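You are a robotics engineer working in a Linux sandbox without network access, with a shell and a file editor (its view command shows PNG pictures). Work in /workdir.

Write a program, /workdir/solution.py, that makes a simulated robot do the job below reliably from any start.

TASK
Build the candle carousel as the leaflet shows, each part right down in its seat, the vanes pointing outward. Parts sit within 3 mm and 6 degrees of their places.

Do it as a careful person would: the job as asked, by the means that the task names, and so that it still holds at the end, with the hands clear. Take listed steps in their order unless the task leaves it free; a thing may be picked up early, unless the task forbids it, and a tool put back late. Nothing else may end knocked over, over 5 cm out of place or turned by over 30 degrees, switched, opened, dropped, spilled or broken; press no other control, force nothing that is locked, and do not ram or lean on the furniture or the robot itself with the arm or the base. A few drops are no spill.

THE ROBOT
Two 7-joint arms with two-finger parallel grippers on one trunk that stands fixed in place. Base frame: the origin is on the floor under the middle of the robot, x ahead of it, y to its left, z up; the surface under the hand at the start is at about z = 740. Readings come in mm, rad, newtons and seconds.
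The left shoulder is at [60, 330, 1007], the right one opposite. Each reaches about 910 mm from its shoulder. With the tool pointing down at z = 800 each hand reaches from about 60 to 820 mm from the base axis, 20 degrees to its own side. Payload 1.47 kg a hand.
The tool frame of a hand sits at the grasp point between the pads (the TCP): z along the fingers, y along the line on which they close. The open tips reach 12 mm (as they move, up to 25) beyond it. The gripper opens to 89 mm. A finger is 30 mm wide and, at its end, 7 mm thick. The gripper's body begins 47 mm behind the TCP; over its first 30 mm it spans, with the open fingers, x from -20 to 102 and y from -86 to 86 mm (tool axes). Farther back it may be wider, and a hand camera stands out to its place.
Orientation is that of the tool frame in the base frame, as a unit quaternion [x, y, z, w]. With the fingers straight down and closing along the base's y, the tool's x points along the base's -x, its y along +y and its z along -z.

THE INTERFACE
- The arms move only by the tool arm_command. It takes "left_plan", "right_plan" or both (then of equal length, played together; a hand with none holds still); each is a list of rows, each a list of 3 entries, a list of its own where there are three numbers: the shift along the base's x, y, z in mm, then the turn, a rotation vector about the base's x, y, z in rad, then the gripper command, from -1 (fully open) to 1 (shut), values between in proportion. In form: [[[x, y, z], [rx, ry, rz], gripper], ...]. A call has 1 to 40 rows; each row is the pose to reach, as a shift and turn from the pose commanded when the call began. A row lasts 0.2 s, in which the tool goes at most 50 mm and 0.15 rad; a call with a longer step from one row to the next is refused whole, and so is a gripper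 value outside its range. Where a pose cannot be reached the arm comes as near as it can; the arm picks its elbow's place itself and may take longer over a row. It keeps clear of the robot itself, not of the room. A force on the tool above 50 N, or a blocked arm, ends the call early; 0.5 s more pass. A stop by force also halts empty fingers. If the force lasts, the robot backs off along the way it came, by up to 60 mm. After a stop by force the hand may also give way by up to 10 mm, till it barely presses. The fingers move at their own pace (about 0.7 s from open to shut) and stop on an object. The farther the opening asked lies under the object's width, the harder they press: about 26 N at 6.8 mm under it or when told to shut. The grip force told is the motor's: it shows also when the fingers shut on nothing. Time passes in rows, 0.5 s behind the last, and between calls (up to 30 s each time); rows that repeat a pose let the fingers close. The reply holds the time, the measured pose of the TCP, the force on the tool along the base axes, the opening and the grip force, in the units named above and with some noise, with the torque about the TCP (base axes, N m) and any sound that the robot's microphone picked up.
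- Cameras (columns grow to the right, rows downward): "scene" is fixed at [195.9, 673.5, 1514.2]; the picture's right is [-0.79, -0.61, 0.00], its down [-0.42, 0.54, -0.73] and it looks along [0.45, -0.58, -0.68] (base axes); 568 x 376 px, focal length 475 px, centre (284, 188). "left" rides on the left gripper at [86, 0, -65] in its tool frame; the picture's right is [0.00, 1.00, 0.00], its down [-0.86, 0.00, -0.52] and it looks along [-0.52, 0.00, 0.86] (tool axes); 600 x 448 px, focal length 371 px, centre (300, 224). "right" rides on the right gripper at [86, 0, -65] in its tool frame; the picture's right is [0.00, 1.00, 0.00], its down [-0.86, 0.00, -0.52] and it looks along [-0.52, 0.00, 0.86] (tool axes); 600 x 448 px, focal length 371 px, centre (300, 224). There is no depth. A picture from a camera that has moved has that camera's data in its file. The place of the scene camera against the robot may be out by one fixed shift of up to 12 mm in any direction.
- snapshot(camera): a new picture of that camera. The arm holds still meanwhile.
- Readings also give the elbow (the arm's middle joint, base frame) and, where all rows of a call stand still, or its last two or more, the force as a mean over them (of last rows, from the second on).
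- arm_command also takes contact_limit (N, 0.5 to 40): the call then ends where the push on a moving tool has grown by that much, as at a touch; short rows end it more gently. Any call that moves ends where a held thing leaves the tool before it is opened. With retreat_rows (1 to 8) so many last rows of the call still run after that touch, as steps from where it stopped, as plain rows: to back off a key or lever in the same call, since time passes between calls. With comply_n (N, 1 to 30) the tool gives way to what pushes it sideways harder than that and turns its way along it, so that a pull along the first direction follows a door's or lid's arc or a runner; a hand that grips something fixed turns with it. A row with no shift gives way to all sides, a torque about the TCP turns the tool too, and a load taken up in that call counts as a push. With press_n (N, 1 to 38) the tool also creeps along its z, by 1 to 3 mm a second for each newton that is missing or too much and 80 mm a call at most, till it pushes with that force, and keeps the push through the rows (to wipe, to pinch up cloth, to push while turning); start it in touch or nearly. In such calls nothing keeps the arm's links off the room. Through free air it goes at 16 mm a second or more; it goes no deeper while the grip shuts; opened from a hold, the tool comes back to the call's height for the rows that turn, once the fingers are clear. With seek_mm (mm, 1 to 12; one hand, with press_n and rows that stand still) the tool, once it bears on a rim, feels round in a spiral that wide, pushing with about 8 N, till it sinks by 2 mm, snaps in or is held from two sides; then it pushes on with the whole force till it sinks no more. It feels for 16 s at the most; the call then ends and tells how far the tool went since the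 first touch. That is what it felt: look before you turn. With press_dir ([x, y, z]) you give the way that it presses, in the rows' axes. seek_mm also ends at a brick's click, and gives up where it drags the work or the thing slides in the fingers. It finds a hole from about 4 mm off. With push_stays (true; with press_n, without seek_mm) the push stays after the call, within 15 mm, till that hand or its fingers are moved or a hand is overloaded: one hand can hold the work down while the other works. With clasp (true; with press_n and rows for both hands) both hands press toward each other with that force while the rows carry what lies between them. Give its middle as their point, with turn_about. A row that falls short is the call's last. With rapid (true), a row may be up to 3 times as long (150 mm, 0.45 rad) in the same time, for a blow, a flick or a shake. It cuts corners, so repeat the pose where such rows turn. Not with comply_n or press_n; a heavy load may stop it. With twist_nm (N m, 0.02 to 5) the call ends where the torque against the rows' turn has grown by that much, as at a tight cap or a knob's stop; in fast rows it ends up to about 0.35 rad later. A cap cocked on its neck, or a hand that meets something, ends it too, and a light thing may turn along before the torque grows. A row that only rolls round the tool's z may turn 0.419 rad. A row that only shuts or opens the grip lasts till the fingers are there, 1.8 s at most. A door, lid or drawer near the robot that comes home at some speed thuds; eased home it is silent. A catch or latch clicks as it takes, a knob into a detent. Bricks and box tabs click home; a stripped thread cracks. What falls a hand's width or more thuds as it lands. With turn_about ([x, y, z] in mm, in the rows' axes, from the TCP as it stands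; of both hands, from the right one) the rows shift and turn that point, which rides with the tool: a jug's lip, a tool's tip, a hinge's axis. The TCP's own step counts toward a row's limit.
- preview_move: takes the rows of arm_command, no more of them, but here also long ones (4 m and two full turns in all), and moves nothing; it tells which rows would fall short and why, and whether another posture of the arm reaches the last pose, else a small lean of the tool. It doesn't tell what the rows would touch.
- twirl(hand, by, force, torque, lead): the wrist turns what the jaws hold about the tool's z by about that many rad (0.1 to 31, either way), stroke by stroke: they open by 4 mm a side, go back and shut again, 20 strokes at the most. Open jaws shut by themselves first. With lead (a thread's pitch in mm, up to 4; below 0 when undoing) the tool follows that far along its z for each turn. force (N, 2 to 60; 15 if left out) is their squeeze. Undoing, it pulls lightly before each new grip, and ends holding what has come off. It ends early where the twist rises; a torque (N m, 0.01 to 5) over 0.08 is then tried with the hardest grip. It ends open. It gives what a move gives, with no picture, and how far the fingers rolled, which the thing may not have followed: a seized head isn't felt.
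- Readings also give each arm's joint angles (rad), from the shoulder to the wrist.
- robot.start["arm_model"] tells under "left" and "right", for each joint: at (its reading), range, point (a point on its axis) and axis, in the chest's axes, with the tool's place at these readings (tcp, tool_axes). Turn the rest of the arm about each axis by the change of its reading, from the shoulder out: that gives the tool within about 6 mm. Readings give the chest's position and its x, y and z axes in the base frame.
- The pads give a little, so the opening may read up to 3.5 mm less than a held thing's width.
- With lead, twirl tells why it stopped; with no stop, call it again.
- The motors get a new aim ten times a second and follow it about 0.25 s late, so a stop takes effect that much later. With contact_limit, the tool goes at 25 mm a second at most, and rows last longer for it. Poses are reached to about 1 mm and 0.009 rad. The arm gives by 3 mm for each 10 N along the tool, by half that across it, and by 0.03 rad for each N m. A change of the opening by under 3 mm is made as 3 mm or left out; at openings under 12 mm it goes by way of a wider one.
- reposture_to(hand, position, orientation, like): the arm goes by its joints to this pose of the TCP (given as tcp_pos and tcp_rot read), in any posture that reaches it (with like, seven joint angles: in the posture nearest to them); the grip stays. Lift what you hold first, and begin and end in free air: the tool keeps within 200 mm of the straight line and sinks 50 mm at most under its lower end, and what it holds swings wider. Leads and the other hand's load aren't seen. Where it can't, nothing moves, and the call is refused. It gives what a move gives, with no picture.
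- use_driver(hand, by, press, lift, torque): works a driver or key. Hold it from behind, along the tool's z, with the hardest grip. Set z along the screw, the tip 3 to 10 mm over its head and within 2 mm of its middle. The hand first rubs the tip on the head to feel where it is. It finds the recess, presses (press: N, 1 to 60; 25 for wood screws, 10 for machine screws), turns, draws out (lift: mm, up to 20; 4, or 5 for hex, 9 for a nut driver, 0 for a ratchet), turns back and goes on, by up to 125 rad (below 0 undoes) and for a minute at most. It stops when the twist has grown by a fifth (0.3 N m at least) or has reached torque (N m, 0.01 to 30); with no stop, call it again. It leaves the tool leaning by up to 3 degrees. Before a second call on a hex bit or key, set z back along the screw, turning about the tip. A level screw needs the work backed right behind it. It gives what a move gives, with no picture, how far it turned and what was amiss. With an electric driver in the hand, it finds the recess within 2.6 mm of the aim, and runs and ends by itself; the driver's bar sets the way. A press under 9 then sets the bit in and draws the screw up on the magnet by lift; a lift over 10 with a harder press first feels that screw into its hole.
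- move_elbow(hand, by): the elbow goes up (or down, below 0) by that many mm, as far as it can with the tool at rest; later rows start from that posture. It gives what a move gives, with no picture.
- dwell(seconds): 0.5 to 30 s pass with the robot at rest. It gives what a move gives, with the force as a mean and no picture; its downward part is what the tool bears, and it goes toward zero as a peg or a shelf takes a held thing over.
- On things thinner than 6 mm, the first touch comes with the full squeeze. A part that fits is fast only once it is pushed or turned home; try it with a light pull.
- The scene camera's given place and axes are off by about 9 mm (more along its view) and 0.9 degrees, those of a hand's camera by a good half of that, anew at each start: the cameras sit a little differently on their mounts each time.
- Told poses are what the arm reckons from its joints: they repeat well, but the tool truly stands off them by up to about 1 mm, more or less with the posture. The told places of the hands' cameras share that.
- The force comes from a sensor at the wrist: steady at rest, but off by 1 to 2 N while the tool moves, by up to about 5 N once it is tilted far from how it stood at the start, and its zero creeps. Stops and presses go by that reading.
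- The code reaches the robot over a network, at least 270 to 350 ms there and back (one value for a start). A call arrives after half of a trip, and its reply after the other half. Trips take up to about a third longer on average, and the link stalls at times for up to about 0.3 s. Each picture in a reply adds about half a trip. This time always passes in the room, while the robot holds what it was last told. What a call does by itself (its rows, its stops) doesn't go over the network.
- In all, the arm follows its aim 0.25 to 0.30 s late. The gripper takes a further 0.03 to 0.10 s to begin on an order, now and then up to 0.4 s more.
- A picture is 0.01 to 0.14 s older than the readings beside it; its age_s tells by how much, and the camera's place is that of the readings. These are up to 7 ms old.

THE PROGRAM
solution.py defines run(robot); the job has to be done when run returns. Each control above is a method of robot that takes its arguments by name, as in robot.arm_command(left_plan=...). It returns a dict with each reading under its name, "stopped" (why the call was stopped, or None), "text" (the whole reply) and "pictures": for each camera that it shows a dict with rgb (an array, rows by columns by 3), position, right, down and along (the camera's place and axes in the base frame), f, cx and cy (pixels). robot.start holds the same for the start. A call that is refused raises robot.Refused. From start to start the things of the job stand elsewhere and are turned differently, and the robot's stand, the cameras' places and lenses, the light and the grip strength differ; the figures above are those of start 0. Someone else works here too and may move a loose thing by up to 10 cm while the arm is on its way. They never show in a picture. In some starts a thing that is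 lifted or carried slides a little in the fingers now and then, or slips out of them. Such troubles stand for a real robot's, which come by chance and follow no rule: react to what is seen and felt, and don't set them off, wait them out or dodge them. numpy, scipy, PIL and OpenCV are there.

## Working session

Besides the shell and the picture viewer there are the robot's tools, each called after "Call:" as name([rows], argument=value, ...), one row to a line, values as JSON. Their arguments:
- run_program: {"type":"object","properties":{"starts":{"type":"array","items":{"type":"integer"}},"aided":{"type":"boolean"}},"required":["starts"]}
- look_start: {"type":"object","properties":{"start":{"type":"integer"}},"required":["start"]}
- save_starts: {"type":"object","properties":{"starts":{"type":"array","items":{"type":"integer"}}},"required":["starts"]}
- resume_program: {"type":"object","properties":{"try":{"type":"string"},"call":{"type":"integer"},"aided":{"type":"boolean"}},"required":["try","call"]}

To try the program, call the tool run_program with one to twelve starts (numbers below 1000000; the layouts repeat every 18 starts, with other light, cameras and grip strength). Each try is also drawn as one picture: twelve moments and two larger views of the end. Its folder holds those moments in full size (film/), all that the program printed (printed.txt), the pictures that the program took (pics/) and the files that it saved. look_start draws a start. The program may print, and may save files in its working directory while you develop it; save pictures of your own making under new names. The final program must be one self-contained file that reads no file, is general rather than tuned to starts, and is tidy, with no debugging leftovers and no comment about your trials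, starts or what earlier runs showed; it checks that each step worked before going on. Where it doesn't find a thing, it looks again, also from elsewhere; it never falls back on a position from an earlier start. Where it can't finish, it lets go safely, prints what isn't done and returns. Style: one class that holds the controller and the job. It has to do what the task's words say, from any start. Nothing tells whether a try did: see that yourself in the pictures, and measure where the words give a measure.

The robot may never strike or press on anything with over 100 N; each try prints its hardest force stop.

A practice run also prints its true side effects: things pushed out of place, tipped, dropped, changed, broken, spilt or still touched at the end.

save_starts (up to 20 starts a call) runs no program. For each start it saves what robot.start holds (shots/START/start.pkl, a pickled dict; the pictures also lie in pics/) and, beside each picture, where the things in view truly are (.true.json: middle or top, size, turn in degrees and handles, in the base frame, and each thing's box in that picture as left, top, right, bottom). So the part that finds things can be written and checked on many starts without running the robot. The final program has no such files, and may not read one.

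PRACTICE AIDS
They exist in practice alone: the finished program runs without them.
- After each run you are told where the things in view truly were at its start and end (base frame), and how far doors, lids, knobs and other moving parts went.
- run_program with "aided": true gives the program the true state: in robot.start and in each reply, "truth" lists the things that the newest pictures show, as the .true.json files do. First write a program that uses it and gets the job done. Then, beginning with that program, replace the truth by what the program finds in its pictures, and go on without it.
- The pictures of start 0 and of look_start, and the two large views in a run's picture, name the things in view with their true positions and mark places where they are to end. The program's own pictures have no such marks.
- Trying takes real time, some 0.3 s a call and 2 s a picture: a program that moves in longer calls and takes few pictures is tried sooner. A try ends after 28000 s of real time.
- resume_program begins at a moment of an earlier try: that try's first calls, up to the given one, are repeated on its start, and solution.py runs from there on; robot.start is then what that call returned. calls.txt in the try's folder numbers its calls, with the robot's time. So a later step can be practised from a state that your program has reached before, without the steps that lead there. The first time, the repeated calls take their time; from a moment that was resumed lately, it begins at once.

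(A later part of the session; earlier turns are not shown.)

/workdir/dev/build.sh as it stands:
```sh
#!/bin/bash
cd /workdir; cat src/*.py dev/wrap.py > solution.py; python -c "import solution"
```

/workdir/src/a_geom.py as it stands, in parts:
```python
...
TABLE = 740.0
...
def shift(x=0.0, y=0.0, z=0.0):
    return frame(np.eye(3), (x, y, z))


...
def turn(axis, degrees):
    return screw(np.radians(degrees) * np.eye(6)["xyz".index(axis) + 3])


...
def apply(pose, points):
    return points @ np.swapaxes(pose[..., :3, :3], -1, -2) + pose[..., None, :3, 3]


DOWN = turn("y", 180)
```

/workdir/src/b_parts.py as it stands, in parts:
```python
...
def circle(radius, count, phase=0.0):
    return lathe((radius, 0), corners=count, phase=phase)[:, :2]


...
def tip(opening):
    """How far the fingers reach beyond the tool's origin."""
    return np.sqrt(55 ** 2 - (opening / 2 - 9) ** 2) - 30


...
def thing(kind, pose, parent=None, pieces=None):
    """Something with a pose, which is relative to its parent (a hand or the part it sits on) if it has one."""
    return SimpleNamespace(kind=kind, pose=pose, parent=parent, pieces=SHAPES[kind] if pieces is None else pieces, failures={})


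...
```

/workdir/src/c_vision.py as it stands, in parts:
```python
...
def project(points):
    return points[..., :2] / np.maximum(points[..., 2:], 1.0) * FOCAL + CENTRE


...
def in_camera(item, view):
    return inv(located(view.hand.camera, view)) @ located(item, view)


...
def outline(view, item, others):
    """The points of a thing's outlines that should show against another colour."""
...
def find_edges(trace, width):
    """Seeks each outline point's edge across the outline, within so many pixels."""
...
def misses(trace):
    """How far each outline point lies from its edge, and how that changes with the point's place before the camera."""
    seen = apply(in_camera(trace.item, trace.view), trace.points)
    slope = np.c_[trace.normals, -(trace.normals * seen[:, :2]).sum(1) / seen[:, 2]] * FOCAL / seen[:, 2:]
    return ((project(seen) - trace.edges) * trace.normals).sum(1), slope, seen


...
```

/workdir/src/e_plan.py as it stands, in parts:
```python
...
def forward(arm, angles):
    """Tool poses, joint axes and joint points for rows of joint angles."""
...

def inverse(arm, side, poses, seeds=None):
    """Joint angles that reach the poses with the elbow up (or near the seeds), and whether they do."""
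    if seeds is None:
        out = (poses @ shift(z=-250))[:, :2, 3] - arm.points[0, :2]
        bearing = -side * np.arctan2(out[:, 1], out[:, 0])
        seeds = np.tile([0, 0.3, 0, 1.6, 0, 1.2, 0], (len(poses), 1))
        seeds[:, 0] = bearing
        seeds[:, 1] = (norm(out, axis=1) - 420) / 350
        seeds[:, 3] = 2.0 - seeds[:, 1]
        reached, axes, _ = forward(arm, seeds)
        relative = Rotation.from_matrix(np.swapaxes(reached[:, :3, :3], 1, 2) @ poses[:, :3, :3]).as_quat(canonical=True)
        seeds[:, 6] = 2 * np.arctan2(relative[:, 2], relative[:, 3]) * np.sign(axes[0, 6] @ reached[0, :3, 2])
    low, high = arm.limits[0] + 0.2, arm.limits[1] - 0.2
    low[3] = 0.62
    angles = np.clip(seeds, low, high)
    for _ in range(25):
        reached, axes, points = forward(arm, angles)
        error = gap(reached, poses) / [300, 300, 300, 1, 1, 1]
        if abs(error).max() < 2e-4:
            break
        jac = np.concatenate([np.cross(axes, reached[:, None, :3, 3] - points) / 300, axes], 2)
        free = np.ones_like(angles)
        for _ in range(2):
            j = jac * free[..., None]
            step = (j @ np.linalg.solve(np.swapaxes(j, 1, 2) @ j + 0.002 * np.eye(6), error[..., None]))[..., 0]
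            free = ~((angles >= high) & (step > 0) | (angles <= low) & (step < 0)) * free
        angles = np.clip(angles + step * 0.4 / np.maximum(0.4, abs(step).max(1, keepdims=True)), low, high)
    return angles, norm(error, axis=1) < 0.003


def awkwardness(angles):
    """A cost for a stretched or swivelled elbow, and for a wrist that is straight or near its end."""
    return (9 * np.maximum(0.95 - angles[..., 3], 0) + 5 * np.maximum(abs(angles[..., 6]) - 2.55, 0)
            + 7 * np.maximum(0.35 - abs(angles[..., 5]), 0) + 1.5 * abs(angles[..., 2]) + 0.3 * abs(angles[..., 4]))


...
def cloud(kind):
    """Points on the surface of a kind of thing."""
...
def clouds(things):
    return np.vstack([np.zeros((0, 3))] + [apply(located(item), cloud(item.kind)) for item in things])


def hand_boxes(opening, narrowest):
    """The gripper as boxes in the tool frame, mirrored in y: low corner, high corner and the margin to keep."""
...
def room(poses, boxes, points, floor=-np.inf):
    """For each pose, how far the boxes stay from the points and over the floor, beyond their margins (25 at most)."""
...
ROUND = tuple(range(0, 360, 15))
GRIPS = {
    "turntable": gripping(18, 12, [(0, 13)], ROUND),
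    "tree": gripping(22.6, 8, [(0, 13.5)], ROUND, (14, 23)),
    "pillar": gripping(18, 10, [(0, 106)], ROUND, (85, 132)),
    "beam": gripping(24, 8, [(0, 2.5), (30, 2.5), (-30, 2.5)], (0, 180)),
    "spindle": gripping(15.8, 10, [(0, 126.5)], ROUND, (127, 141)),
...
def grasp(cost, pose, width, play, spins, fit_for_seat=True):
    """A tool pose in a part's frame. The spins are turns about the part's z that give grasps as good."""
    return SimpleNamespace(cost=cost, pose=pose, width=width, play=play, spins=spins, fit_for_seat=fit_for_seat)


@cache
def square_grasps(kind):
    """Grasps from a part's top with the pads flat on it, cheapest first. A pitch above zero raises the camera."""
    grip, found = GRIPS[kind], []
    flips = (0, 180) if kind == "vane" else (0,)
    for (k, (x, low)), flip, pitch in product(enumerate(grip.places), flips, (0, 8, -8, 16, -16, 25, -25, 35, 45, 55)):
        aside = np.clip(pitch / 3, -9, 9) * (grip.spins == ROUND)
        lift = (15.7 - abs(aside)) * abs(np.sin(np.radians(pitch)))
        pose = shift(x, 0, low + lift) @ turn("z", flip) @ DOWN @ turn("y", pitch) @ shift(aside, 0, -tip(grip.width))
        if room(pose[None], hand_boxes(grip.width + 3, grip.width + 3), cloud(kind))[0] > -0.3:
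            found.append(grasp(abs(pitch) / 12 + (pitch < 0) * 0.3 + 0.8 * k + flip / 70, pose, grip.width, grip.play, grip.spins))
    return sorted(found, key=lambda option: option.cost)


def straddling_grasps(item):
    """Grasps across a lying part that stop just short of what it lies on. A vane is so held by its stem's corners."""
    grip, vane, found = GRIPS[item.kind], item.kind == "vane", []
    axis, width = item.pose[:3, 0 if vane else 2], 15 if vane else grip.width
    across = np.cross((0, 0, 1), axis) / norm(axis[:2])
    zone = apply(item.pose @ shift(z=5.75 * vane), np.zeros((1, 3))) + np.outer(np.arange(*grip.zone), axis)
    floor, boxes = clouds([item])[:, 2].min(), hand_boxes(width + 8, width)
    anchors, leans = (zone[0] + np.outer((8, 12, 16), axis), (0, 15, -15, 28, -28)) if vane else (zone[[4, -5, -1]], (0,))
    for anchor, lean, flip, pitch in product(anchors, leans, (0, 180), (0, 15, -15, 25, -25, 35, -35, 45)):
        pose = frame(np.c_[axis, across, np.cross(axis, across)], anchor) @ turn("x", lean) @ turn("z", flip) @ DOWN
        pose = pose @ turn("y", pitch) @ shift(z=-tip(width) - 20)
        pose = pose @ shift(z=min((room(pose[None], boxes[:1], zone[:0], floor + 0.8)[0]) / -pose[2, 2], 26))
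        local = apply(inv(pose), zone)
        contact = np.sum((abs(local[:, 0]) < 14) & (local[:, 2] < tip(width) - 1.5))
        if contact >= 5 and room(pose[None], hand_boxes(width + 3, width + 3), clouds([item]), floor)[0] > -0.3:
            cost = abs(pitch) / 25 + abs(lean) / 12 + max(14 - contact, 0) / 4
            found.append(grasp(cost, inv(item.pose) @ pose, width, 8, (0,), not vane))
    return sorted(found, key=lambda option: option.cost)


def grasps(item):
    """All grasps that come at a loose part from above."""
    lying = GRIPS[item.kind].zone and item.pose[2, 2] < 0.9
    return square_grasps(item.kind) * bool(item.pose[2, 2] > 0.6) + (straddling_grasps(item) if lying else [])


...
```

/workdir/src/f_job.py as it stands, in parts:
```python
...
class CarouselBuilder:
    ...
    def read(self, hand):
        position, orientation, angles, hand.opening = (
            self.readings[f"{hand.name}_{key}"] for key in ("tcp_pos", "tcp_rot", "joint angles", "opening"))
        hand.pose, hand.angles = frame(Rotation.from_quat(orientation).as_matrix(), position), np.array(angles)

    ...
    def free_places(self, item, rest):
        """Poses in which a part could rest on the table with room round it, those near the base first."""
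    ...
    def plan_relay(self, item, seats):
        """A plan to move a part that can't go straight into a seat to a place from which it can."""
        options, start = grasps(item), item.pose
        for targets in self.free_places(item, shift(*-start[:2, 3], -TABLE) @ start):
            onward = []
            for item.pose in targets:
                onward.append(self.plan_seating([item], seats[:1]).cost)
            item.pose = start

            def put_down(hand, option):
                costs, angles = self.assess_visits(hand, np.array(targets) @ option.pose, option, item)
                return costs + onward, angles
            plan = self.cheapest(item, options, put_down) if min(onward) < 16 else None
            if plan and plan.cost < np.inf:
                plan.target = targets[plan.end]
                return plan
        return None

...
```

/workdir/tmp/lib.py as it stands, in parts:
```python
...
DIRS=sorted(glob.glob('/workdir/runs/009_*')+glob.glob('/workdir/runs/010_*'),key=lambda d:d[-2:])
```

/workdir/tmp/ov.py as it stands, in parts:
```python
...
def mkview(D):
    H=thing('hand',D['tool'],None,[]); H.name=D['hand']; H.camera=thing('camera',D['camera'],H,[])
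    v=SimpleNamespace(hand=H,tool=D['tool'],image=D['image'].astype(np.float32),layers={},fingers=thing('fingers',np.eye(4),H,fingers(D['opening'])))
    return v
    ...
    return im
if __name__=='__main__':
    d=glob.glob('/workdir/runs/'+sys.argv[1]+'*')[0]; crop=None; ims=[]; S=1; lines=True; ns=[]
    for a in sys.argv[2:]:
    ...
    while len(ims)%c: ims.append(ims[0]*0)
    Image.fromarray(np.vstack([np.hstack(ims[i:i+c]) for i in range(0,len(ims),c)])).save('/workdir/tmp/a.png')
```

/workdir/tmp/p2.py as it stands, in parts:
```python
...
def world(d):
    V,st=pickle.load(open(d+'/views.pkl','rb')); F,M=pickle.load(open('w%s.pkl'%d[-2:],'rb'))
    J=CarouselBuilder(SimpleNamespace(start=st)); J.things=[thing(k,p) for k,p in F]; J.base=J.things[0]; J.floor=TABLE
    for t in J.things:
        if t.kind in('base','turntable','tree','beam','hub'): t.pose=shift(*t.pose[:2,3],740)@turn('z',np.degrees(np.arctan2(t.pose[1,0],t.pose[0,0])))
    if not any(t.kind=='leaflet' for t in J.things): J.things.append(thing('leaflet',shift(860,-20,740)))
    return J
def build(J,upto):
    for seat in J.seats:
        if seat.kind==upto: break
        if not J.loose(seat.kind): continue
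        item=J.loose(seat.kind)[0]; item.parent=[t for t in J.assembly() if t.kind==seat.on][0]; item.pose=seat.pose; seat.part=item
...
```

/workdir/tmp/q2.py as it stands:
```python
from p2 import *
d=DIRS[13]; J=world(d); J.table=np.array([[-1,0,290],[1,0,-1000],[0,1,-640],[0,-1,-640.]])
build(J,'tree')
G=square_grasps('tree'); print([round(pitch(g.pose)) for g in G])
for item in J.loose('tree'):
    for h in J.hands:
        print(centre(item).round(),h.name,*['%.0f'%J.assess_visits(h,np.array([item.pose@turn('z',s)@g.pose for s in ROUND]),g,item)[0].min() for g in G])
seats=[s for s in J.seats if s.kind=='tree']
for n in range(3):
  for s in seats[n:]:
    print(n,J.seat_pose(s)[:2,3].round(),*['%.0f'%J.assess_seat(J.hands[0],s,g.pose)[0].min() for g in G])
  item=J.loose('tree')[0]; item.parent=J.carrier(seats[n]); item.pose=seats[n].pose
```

```bash
cd /workdir/tmp; cat > q3.py <<'E'
from p2 import *
src=open('/workdir/src/e_plan.py').read()
d=DIRS[13]; J=world(d); build(J,'tree'); h=J.hands[0]
for e in (0,0.1,0.2,0.3,0.4,0.5,0.62,0.8,0.95):
    P,a,p=forward(h.arm,np.array([[0,0.5,0,e,0,1.2,0]])); print(e,norm(p[0,5]-p[0,1]).round(1),end='; ')
exec(src[src.index('def inverse'):src.index('def awkw')].replace('0.62','0.1').replace('range(25)','range(100)'))
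for r in (760,780,800,810,820,830):
    for yaw in (0,90,180):
        q,ok=inverse(h.arm,1,(shift(r*0.94,r*0.342,800)@turn('z',yaw)@DOWN)[None]); print(r,yaw,ok,q)
E
OMP_NUM_THREADS=1 python q3.py
```

```text
0 636.0; 0.1 641.6; 0.2 645.6; 0.3 648.0; 0.4 648.8; 0.5 648.0; 0.62 644.9; 0.8 636.0; 0.95 624.6; 760 0 [ True] [[-0.16  0.87  0.39  1.3  -0.35  1.04 -2.85]]
760 90 [ True] [[ 0.11  0.83 -0.    1.31 -0.    1.   -1.46]]
760 180 [ True] [[ 0.11  0.83 -0.    1.31 -0.    1.    0.11]]
780 0 [ True] [[-0.18  0.96  0.45  1.16 -0.41  1.11 -2.85]]
780 90 [ True] [[ 0.09  0.91 -0.    1.17 -0.    1.06 -1.48]]
780 180 [ True] [[ 0.09  0.91 -0.    1.17 -0.    1.06  0.09]]
800 0 [ True] [[-0.19  1.07  0.54  0.99 -0.5   1.2  -2.85]]
800 90 [ True] [[ 0.08  1.   -0.    1.01 -0.    1.14 -1.49]]
800 180 [ True] [[ 0.08  1.   -0.    1.01 -0.    1.14  0.08]]
810 0 [ True] [[-0.2   1.14  0.61  0.88 -0.58  1.26 -2.85]]
810 90 [ True] [[ 0.08  1.06 -0.    0.9  -0.    1.18 -1.5 ]]
810 180 [ True] [[ 0.08  1.06 -0.    0.9  -0.    1.18  0.08]]
820 0 [ True] [[-0.2   1.23  0.74  0.74 -0.71  1.34 -2.85]]
820 90 [ True] [[ 0.07  1.13 -0.    0.77  0.    1.24 -1.5 ]]
820 180 [ True] [[ 0.07  1.13 -0.    0.77  0.    1.24  0.07]]
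830 0 [ True] [[-0.17  1.46  1.36  0.47 -1.33  1.57 -2.85]]
830 90 [ True] [[ 0.06  1.24 -0.    0.56  0.    1.34 -1.51]]
830 180 [ True] [[ 0.06  1.24 -0.    0.56  0.    1.34  0.06]]
```

```bash
cd /workdir; python - <<'E'
import re
p='src/e_plan.py'; s=open(p).read()
old=s[s.index('@cache\ndef square_grasps'):s.index('def straddling_grasps')]
new='''@cache
def square_grasps(kind):
    """Grasps from a part's top with the pads flat on it, cheapest first. A pitch above zero raises the camera."""
    grip, found = GRIPS[kind], []
    flips = (0, 180) if kind == "vane" else (0,)
    forms = [(flip / 70, flip, pitch, np.clip(pitch / 3, -9, 9) * (grip.spins == ROUND))
             for flip, pitch in product(flips, (0, 8, -8, 16, -16, 25, -25, 35, 45, 55))]
    if grip.spins == ROUND:
        forms += [(9, spin, pitch, 9 * np.sign(pitch)) for spin in (0, 5, 10) for pitch in (12, -12, 16, -16, 20, -20, 30, 40, 50)]
    for (k, (x, low)), (cost, spin, pitch, aside) in product(enumerate(grip.places), forms):
        lift = (15.7 - abs(aside)) * abs(np.sin(np.radians(pitch)))
        pose = shift(x, 0, low + lift) @ turn("z", spin) @ DOWN @ turn("y", pitch) @ shift(aside, 0, -tip(grip.width))
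        if room(pose[None], hand_boxes(grip.width + 3, grip.width + 3), cloud(kind))[0] > -0.3:
            found.append(grasp(cost + abs(pitch) / 12 + (pitch < 0) * 0.3 + 0.8 * k, pose, grip.width, grip.play, grip.spins))
    return sorted(found, key=lambda option: option.cost)


'''
open(p,'w').write(s.replace(old,new))
E
cd tmp; OMP_NUM_THREADS=1 python q2.py | cut -c1-200
```

```text
[0, 8, -8, 16, -16, 25, -25, 35, 45, 55, 12, 12, 12, -12, -12, -12, 16, 16, 16, -16, -16, -16, 20, 20, 20, -20, -20, -20, 30, 30, 30, 40, 40, 40, 50, 50, 50]
[574. 166. 768.] left 0 0 0 0 0 0 0 0 0 1 0 0 0 0 0 0 0 0 0 0 0 0 0 0 0 0 0 0 0 0 0 0 0 0 1 1 1
[574. 166. 768.] right 3 0 0 0 0 0 0 1 1 0 0 0 0 0 0 0 0 0 0 0 0 0 0 0 0 0 0 0 0 0 0 1 1 1 0 1 1
[813. 286. 768.] left inf inf inf inf inf inf inf inf inf inf 5 4 inf inf inf inf inf 4 6 inf 4 4 inf inf inf inf inf 6 inf inf inf inf inf inf inf inf inf
[813. 286. 768.] right inf inf inf inf inf inf inf inf inf inf inf inf inf inf inf inf inf inf inf inf inf inf inf inf inf inf inf inf inf inf inf inf inf inf inf inf inf
[672. 167. 768.] left 1 0 0 0 0 0 1 0 1 1 0 0 0 0 0 0 0 0 0 0 0 0 0 0 0 0 0 0 0 0 0 1 1 1 1 2 2
[672. 167. 768.] right inf inf inf inf inf 1 1 1 1 5 inf inf inf inf inf inf inf inf inf inf inf inf 3 2 2 3 3 3 0 0 0 1 1 1 3 3 3
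0 [628.  18.] 1 1 1 1 1 2 2 4 3 2 1 1 1 1 1 1 1 2 2 2 2 2 1 3 3 1 3 3 3 3 3 3 3 3 2 1 2
0 [671. -11.] 2 1 1 1 1 1 1 2 3 5 1 1 1 1 1 1 1 1 1 1 1 1 1 1 1 1 1 1 2 1 2 3 3 2 5 8 5
0 [675.  41.] 1 1 1 1 1 1 1 2 2 3 1 1 1 1 1 1 1 1 1 1 1 1 1 1 1 1 1 1 1 1 1 2 2 2 3 6 4
1 [671. -11.] 2 1 1 1 1 1 1 2 inf inf 1 1 1 1 1 1 1 1 1 1 1 1 1 1 1 1 1 1 2 1 2 5 5 5 inf inf inf
1 [675.  41.] 1 1 1 1 1 1 1 2 inf 3 1 1 1 1 1 1 1 1 1 1 1 1 1 1 1 1 1 1 1 1 1 2 3 3 4 inf inf
2 [675.  41.] 1 1 1 1 1 1 1 2 inf 3 1 1 1 1 1 1 1 1 1 1 1 1 1 1 1 1 1 1 1 1 1 2 3 3 4 inf inf
```

```bash
cd /workdir; python - <<'E'
p='src/f_job.py'; s=open(p).read()
s=s.replace('''        options, start = grasps(item), item.pose
        for targets in self.free_places(item, shift(*-start[:2, 3], -TABLE) @ start):
''','''        options, start = grasps(item), item.pose
        if item.kind in ("pillar", "spindle") and start[2, 2] > 0.9:
            return None
        for targets in self.free_places(item, shift(*-start[:2, 3], -clouds([item])[:, 2].min()) @ start):
''')
open(p,'w').write(s)
E
dev/build.sh
```

```text
(no output)
```

Call:
run_program(starts=[4,6,54,57,64,70,59,61], aided=true)

```text
start 4: the program ran to its end; ended at 373 s after 144 calls; force stops 0; side effects: none; picture: runs/014_start4/film.png
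truly, at the start (base frame, mm): carousel base middle [566.0, 64.0, 760.0], turned -88.0 degrees; carousel turntable middle [459.0, 294.0, 756.0], turned -114.0 degrees; little fir tree middle [540.0, 509.0, 768.0], turned -61.0 degrees; little fir tree middle [719.0, 223.0, 768.0], turned -38.0 degrees; little fir tree middle [461.0, 554.0, 768.0], turned -87.0 degrees; carousel pillar middle [623.0, 335.0, 830.0], turned -90.0 degrees; carousel pillar middle [623.0, 275.0, 830.0], turned -90.0 degrees; cross beam middle [563.0, 348.0, 747.0], turned -100.0 degrees; brass spindle middle [624.0, 393.0, 826.0], turned -90.0 degrees; carousel candle middle [458.0, -325.0, 778.0], turned -90.0 degrees; carousel candle middle [508.0, -325.0, 778.0], turned -90.0 degrees; carousel candle middle [558.0, -325.0, 778.0], turned -90.0 degrees; carousel candle middle [608.0, -325.0, 778.0], turned -90.0 degrees; vane hub middle [348.0, 358.0, 748.0], turned -8.0 degrees; carousel vane middle [335.0, -126.0, 747.0], turned -81.0 degrees; carousel vane middle [440.0, -165.0, 762.0], turned 0.0 degrees
truly, at the end (base frame, mm): carousel base middle [533.0, 82.0, 760.0], turned -88.0 degrees; carousel turntable middle [533.0, 82.0, 780.0], turned -131.0 degrees; little fir tree middle [541.0, 560.0, 750.0], turned 177.0 degrees; little fir tree middle [539.0, 111.0, 793.0], turned -32.0 degrees; little fir tree middle [556.0, 62.0, 793.0], turned -115.0 degrees; carousel pillar middle [623.0, 335.0, 830.0], turned -90.0 degrees; carousel pillar middle [623.0, 275.0, 830.0], turned -90.0 degrees; cross beam middle [563.0, 348.0, 747.0], turned -100.0 degrees; brass spindle middle [624.0, 393.0, 826.0], turned -90.0 degrees; carousel candle middle [458.0, -325.0, 778.0],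 turned -90.0 degrees; carousel candle middle [508.0, -325.0, 778.0], turned -90.0 degrees; carousel candle middle [558.0, -325.0, 778.0], turned -90.0 degrees; carousel candle middle [608.0, -325.0, 778.0], turned -90.0 degrees; vane hub middle [348.0, 358.0, 748.0], turned -8.0 degrees; carousel vane middle [335.0, -126.0, 747.0], turned -81.0 degrees; carousel vane middle [440.0, -165.0, 762.0], turned 0.0 degrees
Setback: the tree slipped out of the fingers
Setback: no tree can be reached and put in
Setback: no tree can be reached and put in
Setback: no tree can be reached and put in
Setback: no tree can be reached and put in
Setback: no tree can be reached and put in
Setback: no tree can be reached and put in
Setback: no tree can be reached and put in
Not in their seats: tree, pillar, pillar, beam, spindle, candle, candle, candle, candle, hub, vane, vane, vane, vane, vane, vane

start 6: the program ran to its end; ended at 873 s after 451 calls; force stops 0; side effects: none; picture: runs/014_start6/film.png
truly, at the start (base frame, mm): carousel base middle [569.0, 4.0, 760.0], turned -19.0 degrees; carousel turntable middle [594.0, 277.0, 756.0], turned 175.0 degrees; little fir tree middle [588.0, 189.0, 768.0], turned -15.0 degrees; little fir tree middle [566.0, 411.0, 768.0], turned -76.0 degrees; little fir tree middle [507.0, 184.0, 768.0], turned 92.0 degrees; carousel pillar middle [723.0, 235.0, 830.0], turned -90.0 degrees; carousel pillar middle [723.0, 175.0, 830.0], turned -90.0 degrees; cross beam middle [784.0, 72.0, 747.0], turned 99.0 degrees; brass spindle middle [724.0, 293.0, 826.0], turned -90.0 degrees; carousel candle middle [558.0, -425.0, 778.0], turned -90.0 degrees; carousel candle middle [608.0, -425.0, 778.0], turned -90.0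 degrees; carousel candle middle [658.0, -425.0, 778.0], turned -90.0 degrees; carousel candle middle [708.0, -425.0, 778.0], turned -90.0 degrees; vane hub middle [481.0, 313.0, 748.0], turned 38.0 degrees; carousel vane middle [540.0, -195.0, 762.0], turned 0.0 degrees; carousel vane middle [540.0, -265.0, 762.0], turned 0.0 degrees
truly, at the end (base frame, mm): carousel base middle [568.0, 4.0, 760.0], turned -19.0 degrees; carousel turntable middle [594.0, 275.0, 756.0], turned 177.0 degrees; little fir tree middle [588.0, 189.0, 768.0], turned -15.0 degrees; little fir tree middle [566.0, 411.0, 768.0], turned -76.0 degrees; little fir tree middle [507.0, 184.0, 768.0], turned 92.0 degrees; carousel pillar middle [723.0, 235.0, 830.0], turned -90.0 degrees; carousel pillar middle [723.0, 175.0, 830.0], turned -90.0 degrees; cross beam middle [784.0, 72.0, 747.0], turned 99.0 degrees; brass spindle middle [724.0, 293.0, 826.0], turned -90.0 degrees; carousel candle middle [558.0, -425.0, 778.0], turned -90.0 degrees; carousel candle middle [608.0, -425.0, 778.0], turned -90.0 degrees; vane hub middle [481.0, 313.0, 748.0], turned 38.0 degrees; carousel vane middle [540.0, -195.0, 762.0], turned 0.0 degrees; carousel vane middle [854.0, -322.0, 747.0], turned -89.0 degrees
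Setback: the turntable doesn't go into its seat
Setback: the turntable doesn't go into its seat
Setback: the turntable doesn't go into its seat
Setback: the turntable doesn't go into its seat
Setback: the turntable doesn't go into its seat
Setback: the turntable doesn't go into its seat
Setback: the turntable doesn't go into its seat
Setback: the turntable doesn't go into its seat
Not in their seats: turntable, tree, tree, tree, pillar, pillar, beam, spindle, candle, candle, candle, candle, hub, vane, vane, vane, vane, vane, vane

start 54: the program ran to its end; ended at 647 s after 308 calls; force stops 0; side effects: none; picture: runs/014_start54/film.png
truly, at the start (base frame, mm): carousel base middle [667.0, -84.0, 760.0], turned 82.0 degrees; carousel turntable middle [580.0, 193.0, 756.0], turned -100.0 degrees; little fir tree middle [383.0, 59.0, 768.0], turned -62.0 degrees; little fir tree middle [728.0, 295.0, 768.0], turned 70.0 degrees; little fir tree middle [743.0, 173.0, 768.0], turned 177.0 degrees; carousel pillar middle [673.0, 185.0, 830.0], turned -90.0 degrees; carousel pillar middle [673.0, 125.0, 830.0], turned -90.0 degrees; cross beam middle [675.0, 443.0, 747.0], turned -141.0 degrees; brass spindle middle [674.0, 243.0, 826.0], turned -90.0 degrees; carousel candle middle [508.0, -475.0, 778.0], turned -90.0 degrees; carousel candle middle [558.0, -475.0, 778.0], turned -90.0 degrees; carousel candle middle [608.0, -475.0, 778.0], turned -90.0 degrees; carousel candle middle [658.0, -475.0, 778.0], turned -90.0 degrees; vane hub middle [807.0, 260.0, 748.0], turned -130.0 degrees; carousel vane middle [431.0, -83.0, 747.0], turned -163.0 degrees; carousel vane middle [490.0, -315.0, 762.0], turned 0.0 degrees
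truly, at the end (base frame, mm): carousel base middle [667.0, -84.0, 760.0], turned 82.0 degrees; carousel turntable middle [668.0, -84.0, 780.0], turned -66.0 degrees; little fir tree middle [695.0, -72.0, 793.0], turned -127.0 degrees; little fir tree middle [664.0, -114.0, 793.0], turned 48.0 degrees; little fir tree middle [644.0, -67.0, 793.0], turned 169.0 degrees; carousel pillar middle [658.0, -149.0, 822.0], turned -125.0 degrees; carousel pillar middle [677.0, -19.0, 822.0], turned -100.0 degrees; cross beam middle [667.0, -85.0, 889.0], turned 82.0 degrees; brass spindle middle [674.0, 243.0, 826.0], turned -90.0 degrees; carousel candle middle [508.0, -475.0, 778.0], turned -90.0 degrees; carousel candle middle [558.0, -475.0, 778.0], turned -90.0 degrees; carousel candle middle [608.0, -475.0, 778.0], turned -90.0 degrees; carousel candle middle [658.0, -475.0, 778.0], turned -90.0 degrees; vane hub middle [807.0, 260.0, 748.0], turned -130.0 degrees; carousel vane middle [431.0, -83.0, 747.0], turned -163.0 degrees; carousel vane middle [490.0, -315.0, 762.0], turned 0.0 degrees
Setback: the spindle has been moved
Setback: the spindle has been moved
Setback: the spindle has been moved
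Setback: the spindle has been moved
Setback: the spindle has been moved
Setback: the spindle has been moved
Setback: the spindle has been moved
Setback: the spindle has been moved
Not in their seats: spindle, candle, candle, candle, candle, hub, vane, vane, vane, vane, vane, vane

start 57: the program ran to its end; ended at 1422 s after 730 calls; force stops 0; side effects: none; picture: runs/014_start57/film.png
truly, at the start (base frame, mm): carousel base middle [614.0, -33.0, 760.0], turned -82.0 degrees; carousel turntable middle [559.0, 201.0, 756.0], turned 144.0 degrees; little fir tree middle [442.0, 316.0, 768.0], turned 1.0 degrees; little fir tree middle [766.0, 126.0, 768.0], turned 125.0 degrees; little fir tree middle [868.0, 346.0, 768.0], turned 6.0 degrees; carousel pillar middle [723.0, 235.0, 830.0], turned -90.0 degrees; carousel pillar middle [723.0, 175.0, 830.0], turned -90.0 degrees; cross beam middle [577.0, 314.0, 747.0], turned -172.0 degrees; brass spindle middle [724.0, 293.0, 826.0], turned -90.0 degrees; carousel candle middle [558.0, -425.0, 778.0], turned -90.0 degrees; carousel candle middle [608.0, -425.0, 778.0], turned -90.0 degrees; carousel candle middle [658.0, -425.0, 778.0], turned -90.0 degrees; carousel candle middle [708.0, -425.0, 778.0], turned -90.0 degrees; vane hub middle [811.0, 248.0, 748.0], turned -166.0 degrees; carousel vane middle [442.0, -182.0, 747.0], turned -93.0 degrees; carousel vane middle [562.0, -199.0, 747.0], turned -3.0 degrees
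truly, at the end (base frame, mm): carousel base middle [614.0, -33.0, 760.0], turned -82.0 degrees; carousel turntable middle [615.0, -33.0, 780.0], turned 113.0 degrees; little fir tree middle [639.0, -51.0, 793.0], turned 23.0 degrees; little fir tree middle [618.0, -3.0, 793.0], turned -19.0 degrees; little fir tree middle [587.0, -45.0, 793.0], turned 29.0 degrees; carousel pillar middle [605.0, 32.0, 822.0], turned -109.0 degrees; carousel pillar middle [624.0, -99.0, 822.0], turned -126.0 degrees; cross beam middle [615.0, -34.0, 889.0], turned 98.0 degrees; brass spindle middle [650.0, 308.0, 760.0], turned -103.0 degrees; carousel candle middle [558.0, -425.0, 778.0], turned -90.0 degrees; carousel candle middle [608.0, -425.0, 778.0], turned -90.0 degrees; carousel candle middle [658.0, -425.0, 778.0], turned -90.0 degrees; carousel candle middle [708.0, -425.0, 778.0], turned -90.0 degrees; vane hub middle [811.0, 248.0, 748.0], turned -166.0 degrees; carousel vane middle [442.0, -182.0, 747.0], turned -93.0 degrees; carousel vane middle [562.0, -199.0, 747.0], turned -3.0 degrees
Setback: the spindle doesn't go into its seat
Setback: the spindle has been moved
Setback: a spindle can't be found
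Setback: a spindle can't be found
Setback: a spindle can't be found
Setback: a spindle can't be found
Setback: a spindle can't be found
Setback: a spindle can't be found
Not in their seats: spindle, candle, candle, candle, candle, hub, vane, vane, vane, vane, vane, vane

start 64: the program ran to its end; ended at 992 s after 415 calls; force stops 0; side effects: none; picture: runs/014_start64/film.png
truly, at the start (base frame, mm): carousel base middle [655.0, -35.0, 760.0], turned -87.0 degrees; carousel turntable middle [450.0, -38.0, 756.0], turned 90.0 degrees; little fir tree middle [433.0, 117.0, 768.0], turned -39.0 degrees; little fir tree middle [522.0, 232.0, 768.0], turned 22.0 degrees; little fir tree middle [853.0, 271.0, 768.0], turned -157.0 degrees; carousel pillar middle [723.0, 185.0, 830.0], turned -90.0 degrees; carousel pillar middle [723.0, 125.0, 830.0], turned -90.0 degrees; cross beam middle [626.0, 195.0, 747.0], turned -87.0 degrees; brass spindle middle [724.0, 243.0, 826.0], turned -90.0 degrees; carousel candle middle [558.0, -475.0, 778.0], turned -90.0 degrees; carousel candle middle [608.0, -475.0, 778.0], turned -90.0 degrees; carousel candle middle [658.0, -475.0, 778.0], turned -90.0 degrees; carousel candle middle [708.0, -475.0, 778.0], turned -90.0 degrees; vane hub middle [754.0, 429.0, 748.0], turned 175.0 degrees; carousel vane middle [559.0, -226.0, 747.0], turned 66.0 degrees; carousel vane middle [435.0, -335.0, 747.0], turned 79.0 degrees
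truly, at the end (base frame, mm): carousel base middle [626.0, -57.0, 760.0], turned -91.0 degrees; carousel turntable middle [627.0, -57.0, 780.0], turned 92.0 degrees; little fir tree middle [643.0, -83.0, 793.0], turned -70.0 degrees; little fir tree middle [641.0, -31.0, 793.0], turned -7.0 degrees; little fir tree middle [597.0, -58.0, 793.0], turned -142.0 degrees; carousel pillar middle [625.0, -123.0, 822.0], turned -133.0 degrees; carousel pillar middle [628.0, 9.0, 822.0], turned -106.0 degrees; cross beam middle [627.0, -58.0, 889.0], turned -91.0 degrees; brass spindle middle [627.0, -57.0, 855.0], turned -107.0 degrees; carousel candle middle [685.0, -118.0, 798.0], turned -121.0 degrees; carousel candle middle [608.0, -476.0, 778.0], turned -72.0 degrees; carousel candle middle [659.0, -475.0, 778.0], turned -79.0 degrees; carousel candle middle [708.0, -475.0, 778.0], turned -90.0 degrees; vane hub middle [754.0, 429.0, 748.0], turned 175.0 degrees; carousel vane middle [559.0, -226.0, 747.0], turned 66.0 degrees; carousel vane middle [435.0, -335.0, 747.0], turned 79.0 degrees
Setback: the turntable has been moved
Setback: the spindle has been moved
Setback: the candle lies askew in the fingers
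Setback: the candle lies askew in the fingers
Setback: the candle lies askew in the fingers
Setback: the candle lies askew in the fingers
Setback: the candle lies askew in the fingers
Setback: the candle lies askew in the fingers
Setback: the candle lies askew in the fingers
Not in their seats: candle, candle, candle, hub, vane, vane, vane, vane, vane, vane

start 70: the program ran to its end; ended at 635 s after 318 calls; force stops 0; side effects: none; picture: runs/014_start70/film.png
truly, at the start (base frame, mm): carousel base middle [658.0, 17.0, 760.0], turned -94.0 degrees; carousel turntable middle [541.0, 267.0, 756.0], turned 173.0 degrees; little fir tree middle [574.0, 167.0, 768.0], turned 109.0 degrees; little fir tree middle [672.0, 168.0, 768.0], turned -93.0 degrees; little fir tree middle [812.0, 286.0, 768.0], turned 130.0 degrees; carousel pillar middle [723.0, 285.0, 830.0], turned -90.0 degrees; carousel pillar middle [723.0, 225.0, 830.0], turned -90.0 degrees; cross beam middle [640.0, 295.0, 747.0], turned -91.0 degrees; brass spindle middle [724.0, 343.0, 826.0], turned -90.0 degrees; carousel candle middle [558.0, -375.0, 778.0], turned -90.0 degrees; carousel candle middle [608.0, -375.0, 778.0], turned -90.0 degrees; carousel candle middle [658.0, -375.0, 778.0], turned -90.0 degrees; carousel candle middle [708.0, -375.0, 778.0], turned -90.0 degrees; vane hub middle [491.0, 374.0, 748.0], turned 146.0 degrees; carousel vane middle [455.0, -51.0, 747.0], turned 108.0 degrees; carousel vane middle [542.0, -193.0, 747.0], turned 61.0 degrees
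truly, at the end (base frame, mm): carousel base middle [658.0, 17.0, 760.0], turned -94.0 degrees; carousel turntable middle [659.0, 16.0, 780.0], turned 155.0 degrees; little fir tree middle [646.0, -11.0, 793.0], turned -42.0 degrees; little fir tree middle [642.0, 41.0, 793.0], turned 137.0 degrees; carousel pillar middle [653.0, -49.0, 822.0], turned -124.0 degrees; carousel pillar middle [664.0, 83.0, 822.0], turned -96.0 degrees; cross beam middle [659.0, 17.0, 889.0], turned -94.0 degrees; brass spindle middle [724.0, 343.0, 826.0], turned -90.0 degrees; carousel candle middle [558.0, -375.0, 778.0], turned -90.0 degrees; carousel candle middle [608.0, -375.0, 778.0], turned -90.0 degrees; carousel candle middle [658.0, -375.0, 778.0], turned -90.0 degrees; carousel candle middle [708.0, -375.0, 778.0], turned -90.0 degrees; vane hub middle [491.0, 374.0, 748.0], turned 146.0 degrees; carousel vane middle [455.0, -51.0, 747.0], turned 108.0 degrees; carousel vane middle [542.0, -193.0, 747.0], turned 61.0 degrees; carousel vane middle [540.0, -285.0, 762.0], turned 0.0 degrees
Setback: the tree doesn't go into its seat
Setback: the spindle has been moved
Setback: the spindle has been moved
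Setback: the spindle has been moved
Setback: the spindle has been moved
Setback: the spindle has been moved
Setback: the spindle has been moved
Setback: the spindle has been moved
Setback: the spindle has been moved
Not in their seats: spindle, candle, candle, candle, candle, hub, vane, vane, vane, vane, vane, vane

start 59: the program ran to its end; ended at 1042 s after 478 calls; force stops 0; side effects: none; picture: runs/014_start59/film.png
truly, at the start (base frame, mm): carousel base middle [556.0, 6.0, 760.0], turned 95.0 degrees; carousel turntable middle [536.0, 262.0, 756.0], turned -74.0 degrees; little fir tree middle [433.0, 231.0, 768.0], turned 33.0 degrees; little fir tree middle [795.0, 308.0, 768.0], turned -90.0 degrees; carousel pillar middle [723.0, 235.0, 830.0], turned -90.0 degrees; carousel pillar middle [723.0, 175.0, 830.0], turned -90.0 degrees; cross beam middle [652.0, 230.0, 747.0], turned 110.0 degrees; brass spindle middle [724.0, 293.0, 826.0], turned -90.0 degrees; carousel candle middle [558.0, -425.0, 778.0], turned -90.0 degrees; carousel candle middle [608.0, -425.0, 778.0], turned -90.0 degrees; carousel candle middle [658.0, -425.0, 778.0], turned -90.0 degrees; carousel candle middle [708.0, -425.0, 778.0], turned -90.0 degrees; vane hub middle [774.0, 77.0, 748.0], turned -111.0 degrees; carousel vane middle [540.0, -195.0, 762.0], turned 0.0 degrees; carousel vane middle [540.0, -265.0, 762.0], turned 0.0 degrees; carousel vane middle [445.0, -364.0, 747.0], turned -116.0 degrees
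truly, at the end (base frame, mm): carousel base middle [556.0, 6.0, 760.0], turned 95.0 degrees; carousel turntable middle [556.0, 5.0, 780.0], turned -97.0 degrees; little fir tree middle [586.0, 2.0, 793.0], turned -5.0 degrees; little fir tree middle [544.0, 33.0, 793.0], turned 108.0 degrees; carousel pillar middle [563.0, -60.0, 822.0], turned -127.0 degrees; carousel pillar middle [550.0, 71.0, 822.0], turned -103.0 degrees; cross beam middle [556.0, 5.0, 889.0], turned 95.0 degrees; brass spindle middle [556.0, 6.0, 855.0], turned -130.0 degrees; carousel candle middle [622.0, -49.0, 798.0], turned -70.0 degrees; carousel candle middle [491.0, 60.0, 798.0], turned -39.0 degrees; vane hub middle [556.0, 6.0, 922.0], turned -131.0 degrees; carousel vane middle [492.0, 18.0, 931.0], turned 169.0 degrees; carousel vane middle [620.0, -7.0, 931.0], turned -11.0 degrees; carousel vane middle [577.0, -56.0, 931.0], turned -71.0 degrees; carousel vane middle [599.0, 55.0, 930.0], turned 49.0 degrees; carousel vane middle [513.0, -44.0, 931.0], turned -131.0 degrees
The carousel is built.

start 61: the program ran to its end; ended at 558 s after 251 calls; force stops 0; side effects: none; picture: runs/014_start61/film.png
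truly, at the start (base frame, mm): carousel base middle [632.0, 35.0, 760.0], turned -158.0 degrees; carousel turntable middle [816.0, 420.0, 756.0], turned -19.0 degrees; little fir tree middle [546.0, 508.0, 768.0], turned -57.0 degrees; little fir tree middle [725.0, 228.0, 768.0], turned -106.0 degrees; little fir tree middle [579.0, 356.0, 768.0], turned -18.0 degrees; carousel pillar middle [673.0, 285.0, 830.0], turned -90.0 degrees; carousel pillar middle [673.0, 225.0, 830.0], turned -90.0 degrees; cross beam middle [549.0, 271.0, 747.0], turned -13.0 degrees; brass spindle middle [674.0, 343.0, 826.0], turned -90.0 degrees; carousel candle middle [508.0, -375.0, 778.0], turned -90.0 degrees; carousel candle middle [558.0, -375.0, 778.0], turned -90.0 degrees; carousel candle middle [608.0, -375.0, 778.0], turned -90.0 degrees; carousel candle middle [658.0, -375.0, 778.0], turned -90.0 degrees; vane hub middle [394.0, 194.0, 748.0], turned 98.0 degrees; carousel vane middle [490.0, -145.0, 762.0], turned 0.0 degrees; carousel vane middle [490.0, -215.0, 762.0], turned 0.0 degrees
truly, at the end (base frame, mm): carousel base middle [632.0, 35.0, 760.0], turned -158.0 degrees; carousel turntable middle [549.0, 479.0, 764.0], turned -115.0 degrees; little fir tree middle [546.0, 512.0, 771.0], turned -58.0 degrees; little fir tree middle [725.0, 228.0, 768.0], turned -106.0 degrees; little fir tree middle [579.0, 356.0, 768.0], turned -18.0 degrees; carousel pillar middle [673.0, 285.0, 830.0], turned -90.0 degrees; carousel pillar middle [673.0, 225.0, 830.0], turned -90.0 degrees; cross beam middle [549.0, 271.0, 747.0], turned -13.0 degrees; brass spindle middle [674.0, 343.0, 826.0], turned -90.0 degrees; carousel candle middle [508.0, -375.0, 778.0],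 turned -90.0 degrees; carousel candle middle [558.0, -375.0, 778.0], turned -90.0 degrees; carousel candle middle [608.0, -375.0, 778.0], turned -90.0 degrees; carousel candle middle [658.0, -375.0, 778.0], turned -90.0 degrees; vane hub middle [394.0, 194.0, 748.0], turned 98.0 degrees; carousel vane middle [490.0, -145.0, 762.0], turned 0.0 degrees; carousel vane middle [490.0, -215.0, 762.0], turned 0.0 degrees
Setback: the turntable doesn't go into its seat
Setback: the base wasn't found again
Setback: the tree has been moved
Setback: the tree has been moved
Setback: the tree has been moved
Setback: the tree has been moved
Setback: the tree has been moved
Setback: the tree has been moved
Setback: the tree has been moved
Not in their seats: tree, tree, tree, pillar, pillar, beam, spindle, candle, candle, candle, candle, hub, vane, vane, vane, vane, vane, vane
```

```bash
cd /workdir; echo == 6; head -30 runs/014_start6/log.txt | cut -c1-200; echo == 61;  head -40 runs/014_start61/log.txt | cut -c1-200
```

```text
== 6
23/24 p3 c9 reposture left 0.61 90.53 [ 0.43 -0.06 -0.35  0.01 -0.43 -0.01  0.34]
28/28 p4 c12 reposture left 0.22 98.62 [-0.59 -0.09  0.5  -0.    0.51  0.01 -0.38]
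36/37 p6 c17 reposture left 1.14 125.06 [ 0.75 -0.12 -0.5  -0.01 -0.31  0.07  0.35]
72/77 p14 c35 reposture right 1.40 70.25 [-0.56  0.12  0.79 -0.01 -0.4   0.05  0.23]
79/82 p15 c38 reposture right 0.68 78.84 [ 0.5  -0.05 -0.35 -0.   -0.2   0.03  0.22]
94/95 p17 c44 reposture left 0.82 93.21 [-0.68  0.2   0.99 -0.03 -0.52  0.1   0.3 ]
96/101 p18 c46 calibration (0.73 5166) ([-2.84 -4.39 -0.12 -0.38 -0.05  0.27] [-4.81 -1.12  8.8   0.26  0.22  0.2 ])
96/154 p18 c46 missing {}
96/161 p18 c46 calibration (0.85 5125) ([-2.81 -4.46 -0.06 -0.41 -0.08  0.24] [-4.79 -1.14  8.79  0.28  0.22  0.17])
96/172 p18 c46 PLAN turntable left 0.20 pitch 0
124/195 p19 c48 refit turntable 1.00 176 [-0.14  1.09  0.    0.   -0.   -0.12] [-0.02 -0.11  0.21]
128/198 p20 c50 refit turntable 0.99 161 [-0.   -0.16 -0.    0.   -0.    0.05] [ 0.02  0.02 -0.21]
130/201 p21 c52 refit turntable 0.99 158 [-0.05 -0.16 -0.    0.   -0.   -0.12] [-0.06  0.09 -0.69]
132/203 p21 c53 gripped turntable 17.00 [ 0.17 -0.07 -0.29  0.16 -0.03  0.28]
137/211 p22 c56    TRUTH turntable (569.00 1.00 828.00) off [-1.13 -2.31 -0.19] tilt 1
137/211 p22 c56 load turntable 0.94 [ 0.59 -0.05  0.02  0.08  0.07 -0.16] 0.96 [-0.04 -0.02  0.83  0.01 -0.16  0.11]
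137/211 p22 c56 assembly 0.41 381 [ 1.06  2.51 -0.    0.   -0.    0.23]
137/211 p22 c56 BASE LOST
147/225 p23 c60    TRUTH base (569.00 4.00 760.00) off [-1.31 -1.87  0.03] tilt 0
150/231 p24 c62    TRUTH base (569.00 4.00 760.00) off [-1.31 -1.87  0.03] tilt 0
154/239 p25 c64    TRUTH base (569.00 4.00 760.00) off [-1.31 -1.87  0.03] tilt 0
154/240 p25 c64 assembly 0.97 489 [-0.89 -2.02  0.   -0.    0.   -0.18]
159/248 p26 c66 load turntable 0.91 [ 0.05  0.    0.02 -0.03 -0.17 -0.27] 0.94 [-0.7   0.03  0.85 -0.06 -0.28 -0.11]
159/248 p26 c66 assembly 0.55 410 [ 0.36  0.82 -0.    0.   -0.    0.07]
162/253 p27 c68 load turntable 0.91 [-0.12 -0.02  0.02  0.04 -0.09 -0.18] 0.96 [-0.8   0.04  0.81 -0.04 -0.12  0.06]
162/254 p27 c68 assembly 0.45 785 [-0.79  0.08 -0.    0.    0.    0.01]
162/254 p27 c68 AGAIN turntable
166/262 p28 c71 load turntable 0.84 [-0.06  0.02  0.02  0.    0.04 -0.04] 0.94 [-0.77  0.1   0.88 -0.09 -0.09  0.03]
169/268 p29 c73 load turntable 0.97 [-0.3  -0.04 -0.01 -0.03  0.03 -4.12] 0.97 [-0.21 -0.04 -0.12 -0.02  0.06 -4.12]
169/268 p29 c73 assembly 0.46 381 [ 0.59  0.47 -0.    0.   -0.    0.12]
== 61
4/3 p0 c1 reposture right 0.33 175.34 [ 0.99 -0.22 -0.63 -0.02 -0.43  0.13  0.49]
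21/21 p3 c9 reposture left 1.09 89.85 [ 0.43 -0.06 -0.35  0.   -0.43 -0.01  0.33]
26/25 p4 c12 reposture left 0.67 98.25 [-0.58 -0.1   0.5  -0.    0.51  0.01 -0.38]
35/35 p6 c17 reposture left 1.31 123.53 [ 0.75 -0.11 -0.5  -0.02 -0.3   0.07  0.34]
58/55 p10 c27 reposture right 0.17 87.99 [-0.53 -0.08  0.46 -0.    0.46  0.   -0.34]
98/96 p17 c43 reposture left 0.63 73.68 [-0.49  0.14  0.84 -0.01 -0.53  0.08  0.26]
100/106 p18 c45 calibration (0.81 5166) ([-5.73 -1.05  4.83 -0.02 -0.09  0.31] [-6.74 -3.33  0.1   0.31  0.35  0.34])
100/158 p18 c45 missing {}
100/160 p18 c45 calibration (0.81 5158) ([-5.69 -1.01  4.84 -0.01 -0.1   0.33] [-6.8  -3.24  0.09  0.38  0.39  0.35])
100/164 p18 c45 PLAN turntable left 1.70 pitch 16
132/186 p19 c48 refit turntable 1.00 224 [ 0.52  1.22  0.   -0.   -0.    0.12] [0.13 0.01 0.6 ]
136/189 p20 c50 refit turntable 0.98 251 [ 0.33 -0.35 -0.   -0.   -0.    0.04] [-0.04 -0.13 -0.41]
139/192 p21 c52 refit turntable 0.92 224 [-0.05 -0.13  0.    0.    0.    0.05] [-0.12 -0.25  0.54]
142/195 p21 c53 gripped turntable 17.30 [-0.43 -0.51  0.34 -0.13  0.06  0.18]
150/210 p22 c56 load turntable 0.90 [-0.32  0.06 -0.03 -0.06 -0.23 -0.16] 0.93 [-0.09  0.07 -0.44 -0.06 -0.13 -0.17]
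150/210 p22 c56 assembly 0.66 467 [-0.12  0.6  -0.    0.    0.    0.03]
153/216 p23 c58 load turntable 0.91 [-0.02  0.01 -0.01 -0.03  0.02 -0.05] 0.94 [ 0.23  0.01 -0.44 -0.03  0.09 -0.05]
153/216 p23 c58 assembly 0.50 921 [ 0.01 -0.09 -0.    0.    0.   -0.  ]
153/216 p23 c58 AGAIN turntable
158/225 p24 c61 load turntable 0.89 [ 0.05  0.02 -0.01 -0.05 -0.02  0.02] 0.91 [ 0.16  0.03 -0.19 -0.03 -0.02 -0.  ]
161/231 p25 c63 load turntable 0.91 [-0.   -0.02 -0.01 -0.01  0.02 -0.18] 0.94 [ 0.18 -0.02 -0.33 -0.    0.06 -0.2 ]
161/231 p25 c63 assembly 0.49 467 [ 0.03  0.13 -0.    0.    0.    0.02]
161/231 p25 c63 BASE LOST
176/259 p28 c70 assembly 0.96 559 [ 0.  0. -0.  0.  0. -0.]
183/270 p29 c72 load turntable 0.92 [ 0.01  0.01 -0.01 -0.04  0.01 -0.35] 0.93 [ 0.18  0.02 -0.31 -0.04  0.03 -0.37]
183/271 p29 c72 assembly 0.67 466 [ 0.3  -1.26 -0.    0.    0.    0.08]
186/276 p30 c74 load turntable 0.91 [-0.03 -0.   -0.01 -0.02  0.05 -0.06] 0.93 [ 0.18 -0.   -0.35 -0.01  0.07 -0.05]
186/277 p30 c74 assembly 0.52 928 [ 0.14  0.57 -0.    0.    0.    0.06]
191/283 p30 c76 try turntable (0 0) [-0.01  0.44 -0.62] [ 0.45  0.26 -6.82]
193/287 p30 c77 DOWN turntable [ 0.42  0.16 -0.72]
193/289 p31 c78 assembly 0.43 364 [-0.32  0.78 -0.    0.    0.   -0.  ]
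193/289 p31 c78 AGAIN turntable
198/300 p32 c81 load turntable 0.88 [-0.35  0.07 -0.03 -0.01 -0.36 -3.49] 0.87 [-0.26  0.07 -0.22  0.02 -0.32 -3.51]
201/306 p33 c83 load turntable 0.94 [-0.03 -0.03 -0.01 -0.03  0.03 -0.25] 0.95 [ 0.13 -0.03 -0.29 -0.02  0.06 -0.28]
201/306 p33 c83 assembly 0.51 484 [-0.53  0.69 -0.    0.    0.   -0.06]
204/312 p34 c85 load turntable 0.94 [-0.01 -0.   -0.01 -0.02  0.09 -0.07] 0.95 [ 0.19  0.   -0.34 -0.01  0.13 -0.08]
204/312 p34 c85 assembly 0.40 944 [ 0.39  0.   -0.    0.    0.   -0.04]
204/312 p34 c85 AGAIN turntable
209/322 p35 c88 load turntable 0.88 [ 0.06  0.01 -0.01 -0.03 -0.08 -0.02] 0.91 [ 0.12  0.   -0.11 -0.03 -0.13 -0.02]
209/322 p35 c88 TROUBLE the turntable doesn't go into its seat
```

```bash
cd /workdir/tmp; cat > ov2.py <<'E'
"""python ov2.py RUN n.. [crop] [xS] [k=kind,...] : fits nothing; shows outline points green (supported) / red using the NEXT picture's model"""
from ov import *
def show(v,things,traced,S=2,crop=None,w=2):
    im=cv2.resize(np.clip((v.image/255)**0.7*255,0,255).astype(np.uint8),None,fx=S,fy=S,interpolation=cv2.INTER_CUBIC)
    for t in traced:
        tr=outline(v,t,things)
        if not len(tr.points): continue
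        find_edges(tr,w); ok=tr.found&(abs(misses(tr)[0])<1.3)
        for p,o,f in zip(project(apply(in_camera(t,v),tr.points)),ok,tr.found):
            cv2.circle(im,tuple(int(round(x)) for x in (p+0.5)*S-0.5),1 if S>1 else 0,(0,255,0) if o else (255,255,0) if f else (255,0,255),-1)
    if crop: im=im[crop[1]*S:crop[3]*S,crop[0]*S:crop[2]*S]
    return im
def sheet(ims):
    c=min(len(ims),max(1,1500//ims[0].shape[1]))
    while len(ims)%c: ims.append(ims[0]*0)
    Image.fromarray(np.vstack([np.hstack(ims[i:i+c]) for i in range(0,len(ims),c)])).save('/workdir/tmp/a.png')
if __name__=='__main__':
    crop=None; ims=[]; S=1; ns=[]; kinds=None; nxt=0
    for a in sys.argv[1:]:
        if a[:2]=='k=': kinds=a[2:].split(',')
        elif '_' in a: d=glob.glob('/workdir/runs/'+a)[0]
        elif ',' in a: crop=list(map(int,a.split(',')))
        elif a[0]=='x': S=int(a[1:])
        elif a=='next': nxt=1
        else: ns.append((d,int(a)))
    for d,n in ns:
        D=world(d,n); v=mkview(D); T=[thing(k,p) for k,p,h in D['things']]
        N=world(d,n+nxt)['things']
        if len(N)==len(T):
            for t,(k,p,h),(_,_,h0) in zip(T,N,D['things']):
                if not h and not h0: t.pose=p
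        im=show(v,T,[t for t in T if not kinds or t.kind in kinds],S,crop).copy(); cv2.putText(im,str(n),(3,15),0,0.5,(255,255,0),1); ims.append(im)
    sheet(ims)
E
python ov2.py 014_start6 22 27 014_start61 23 31 next
```

```text
(no output)
```

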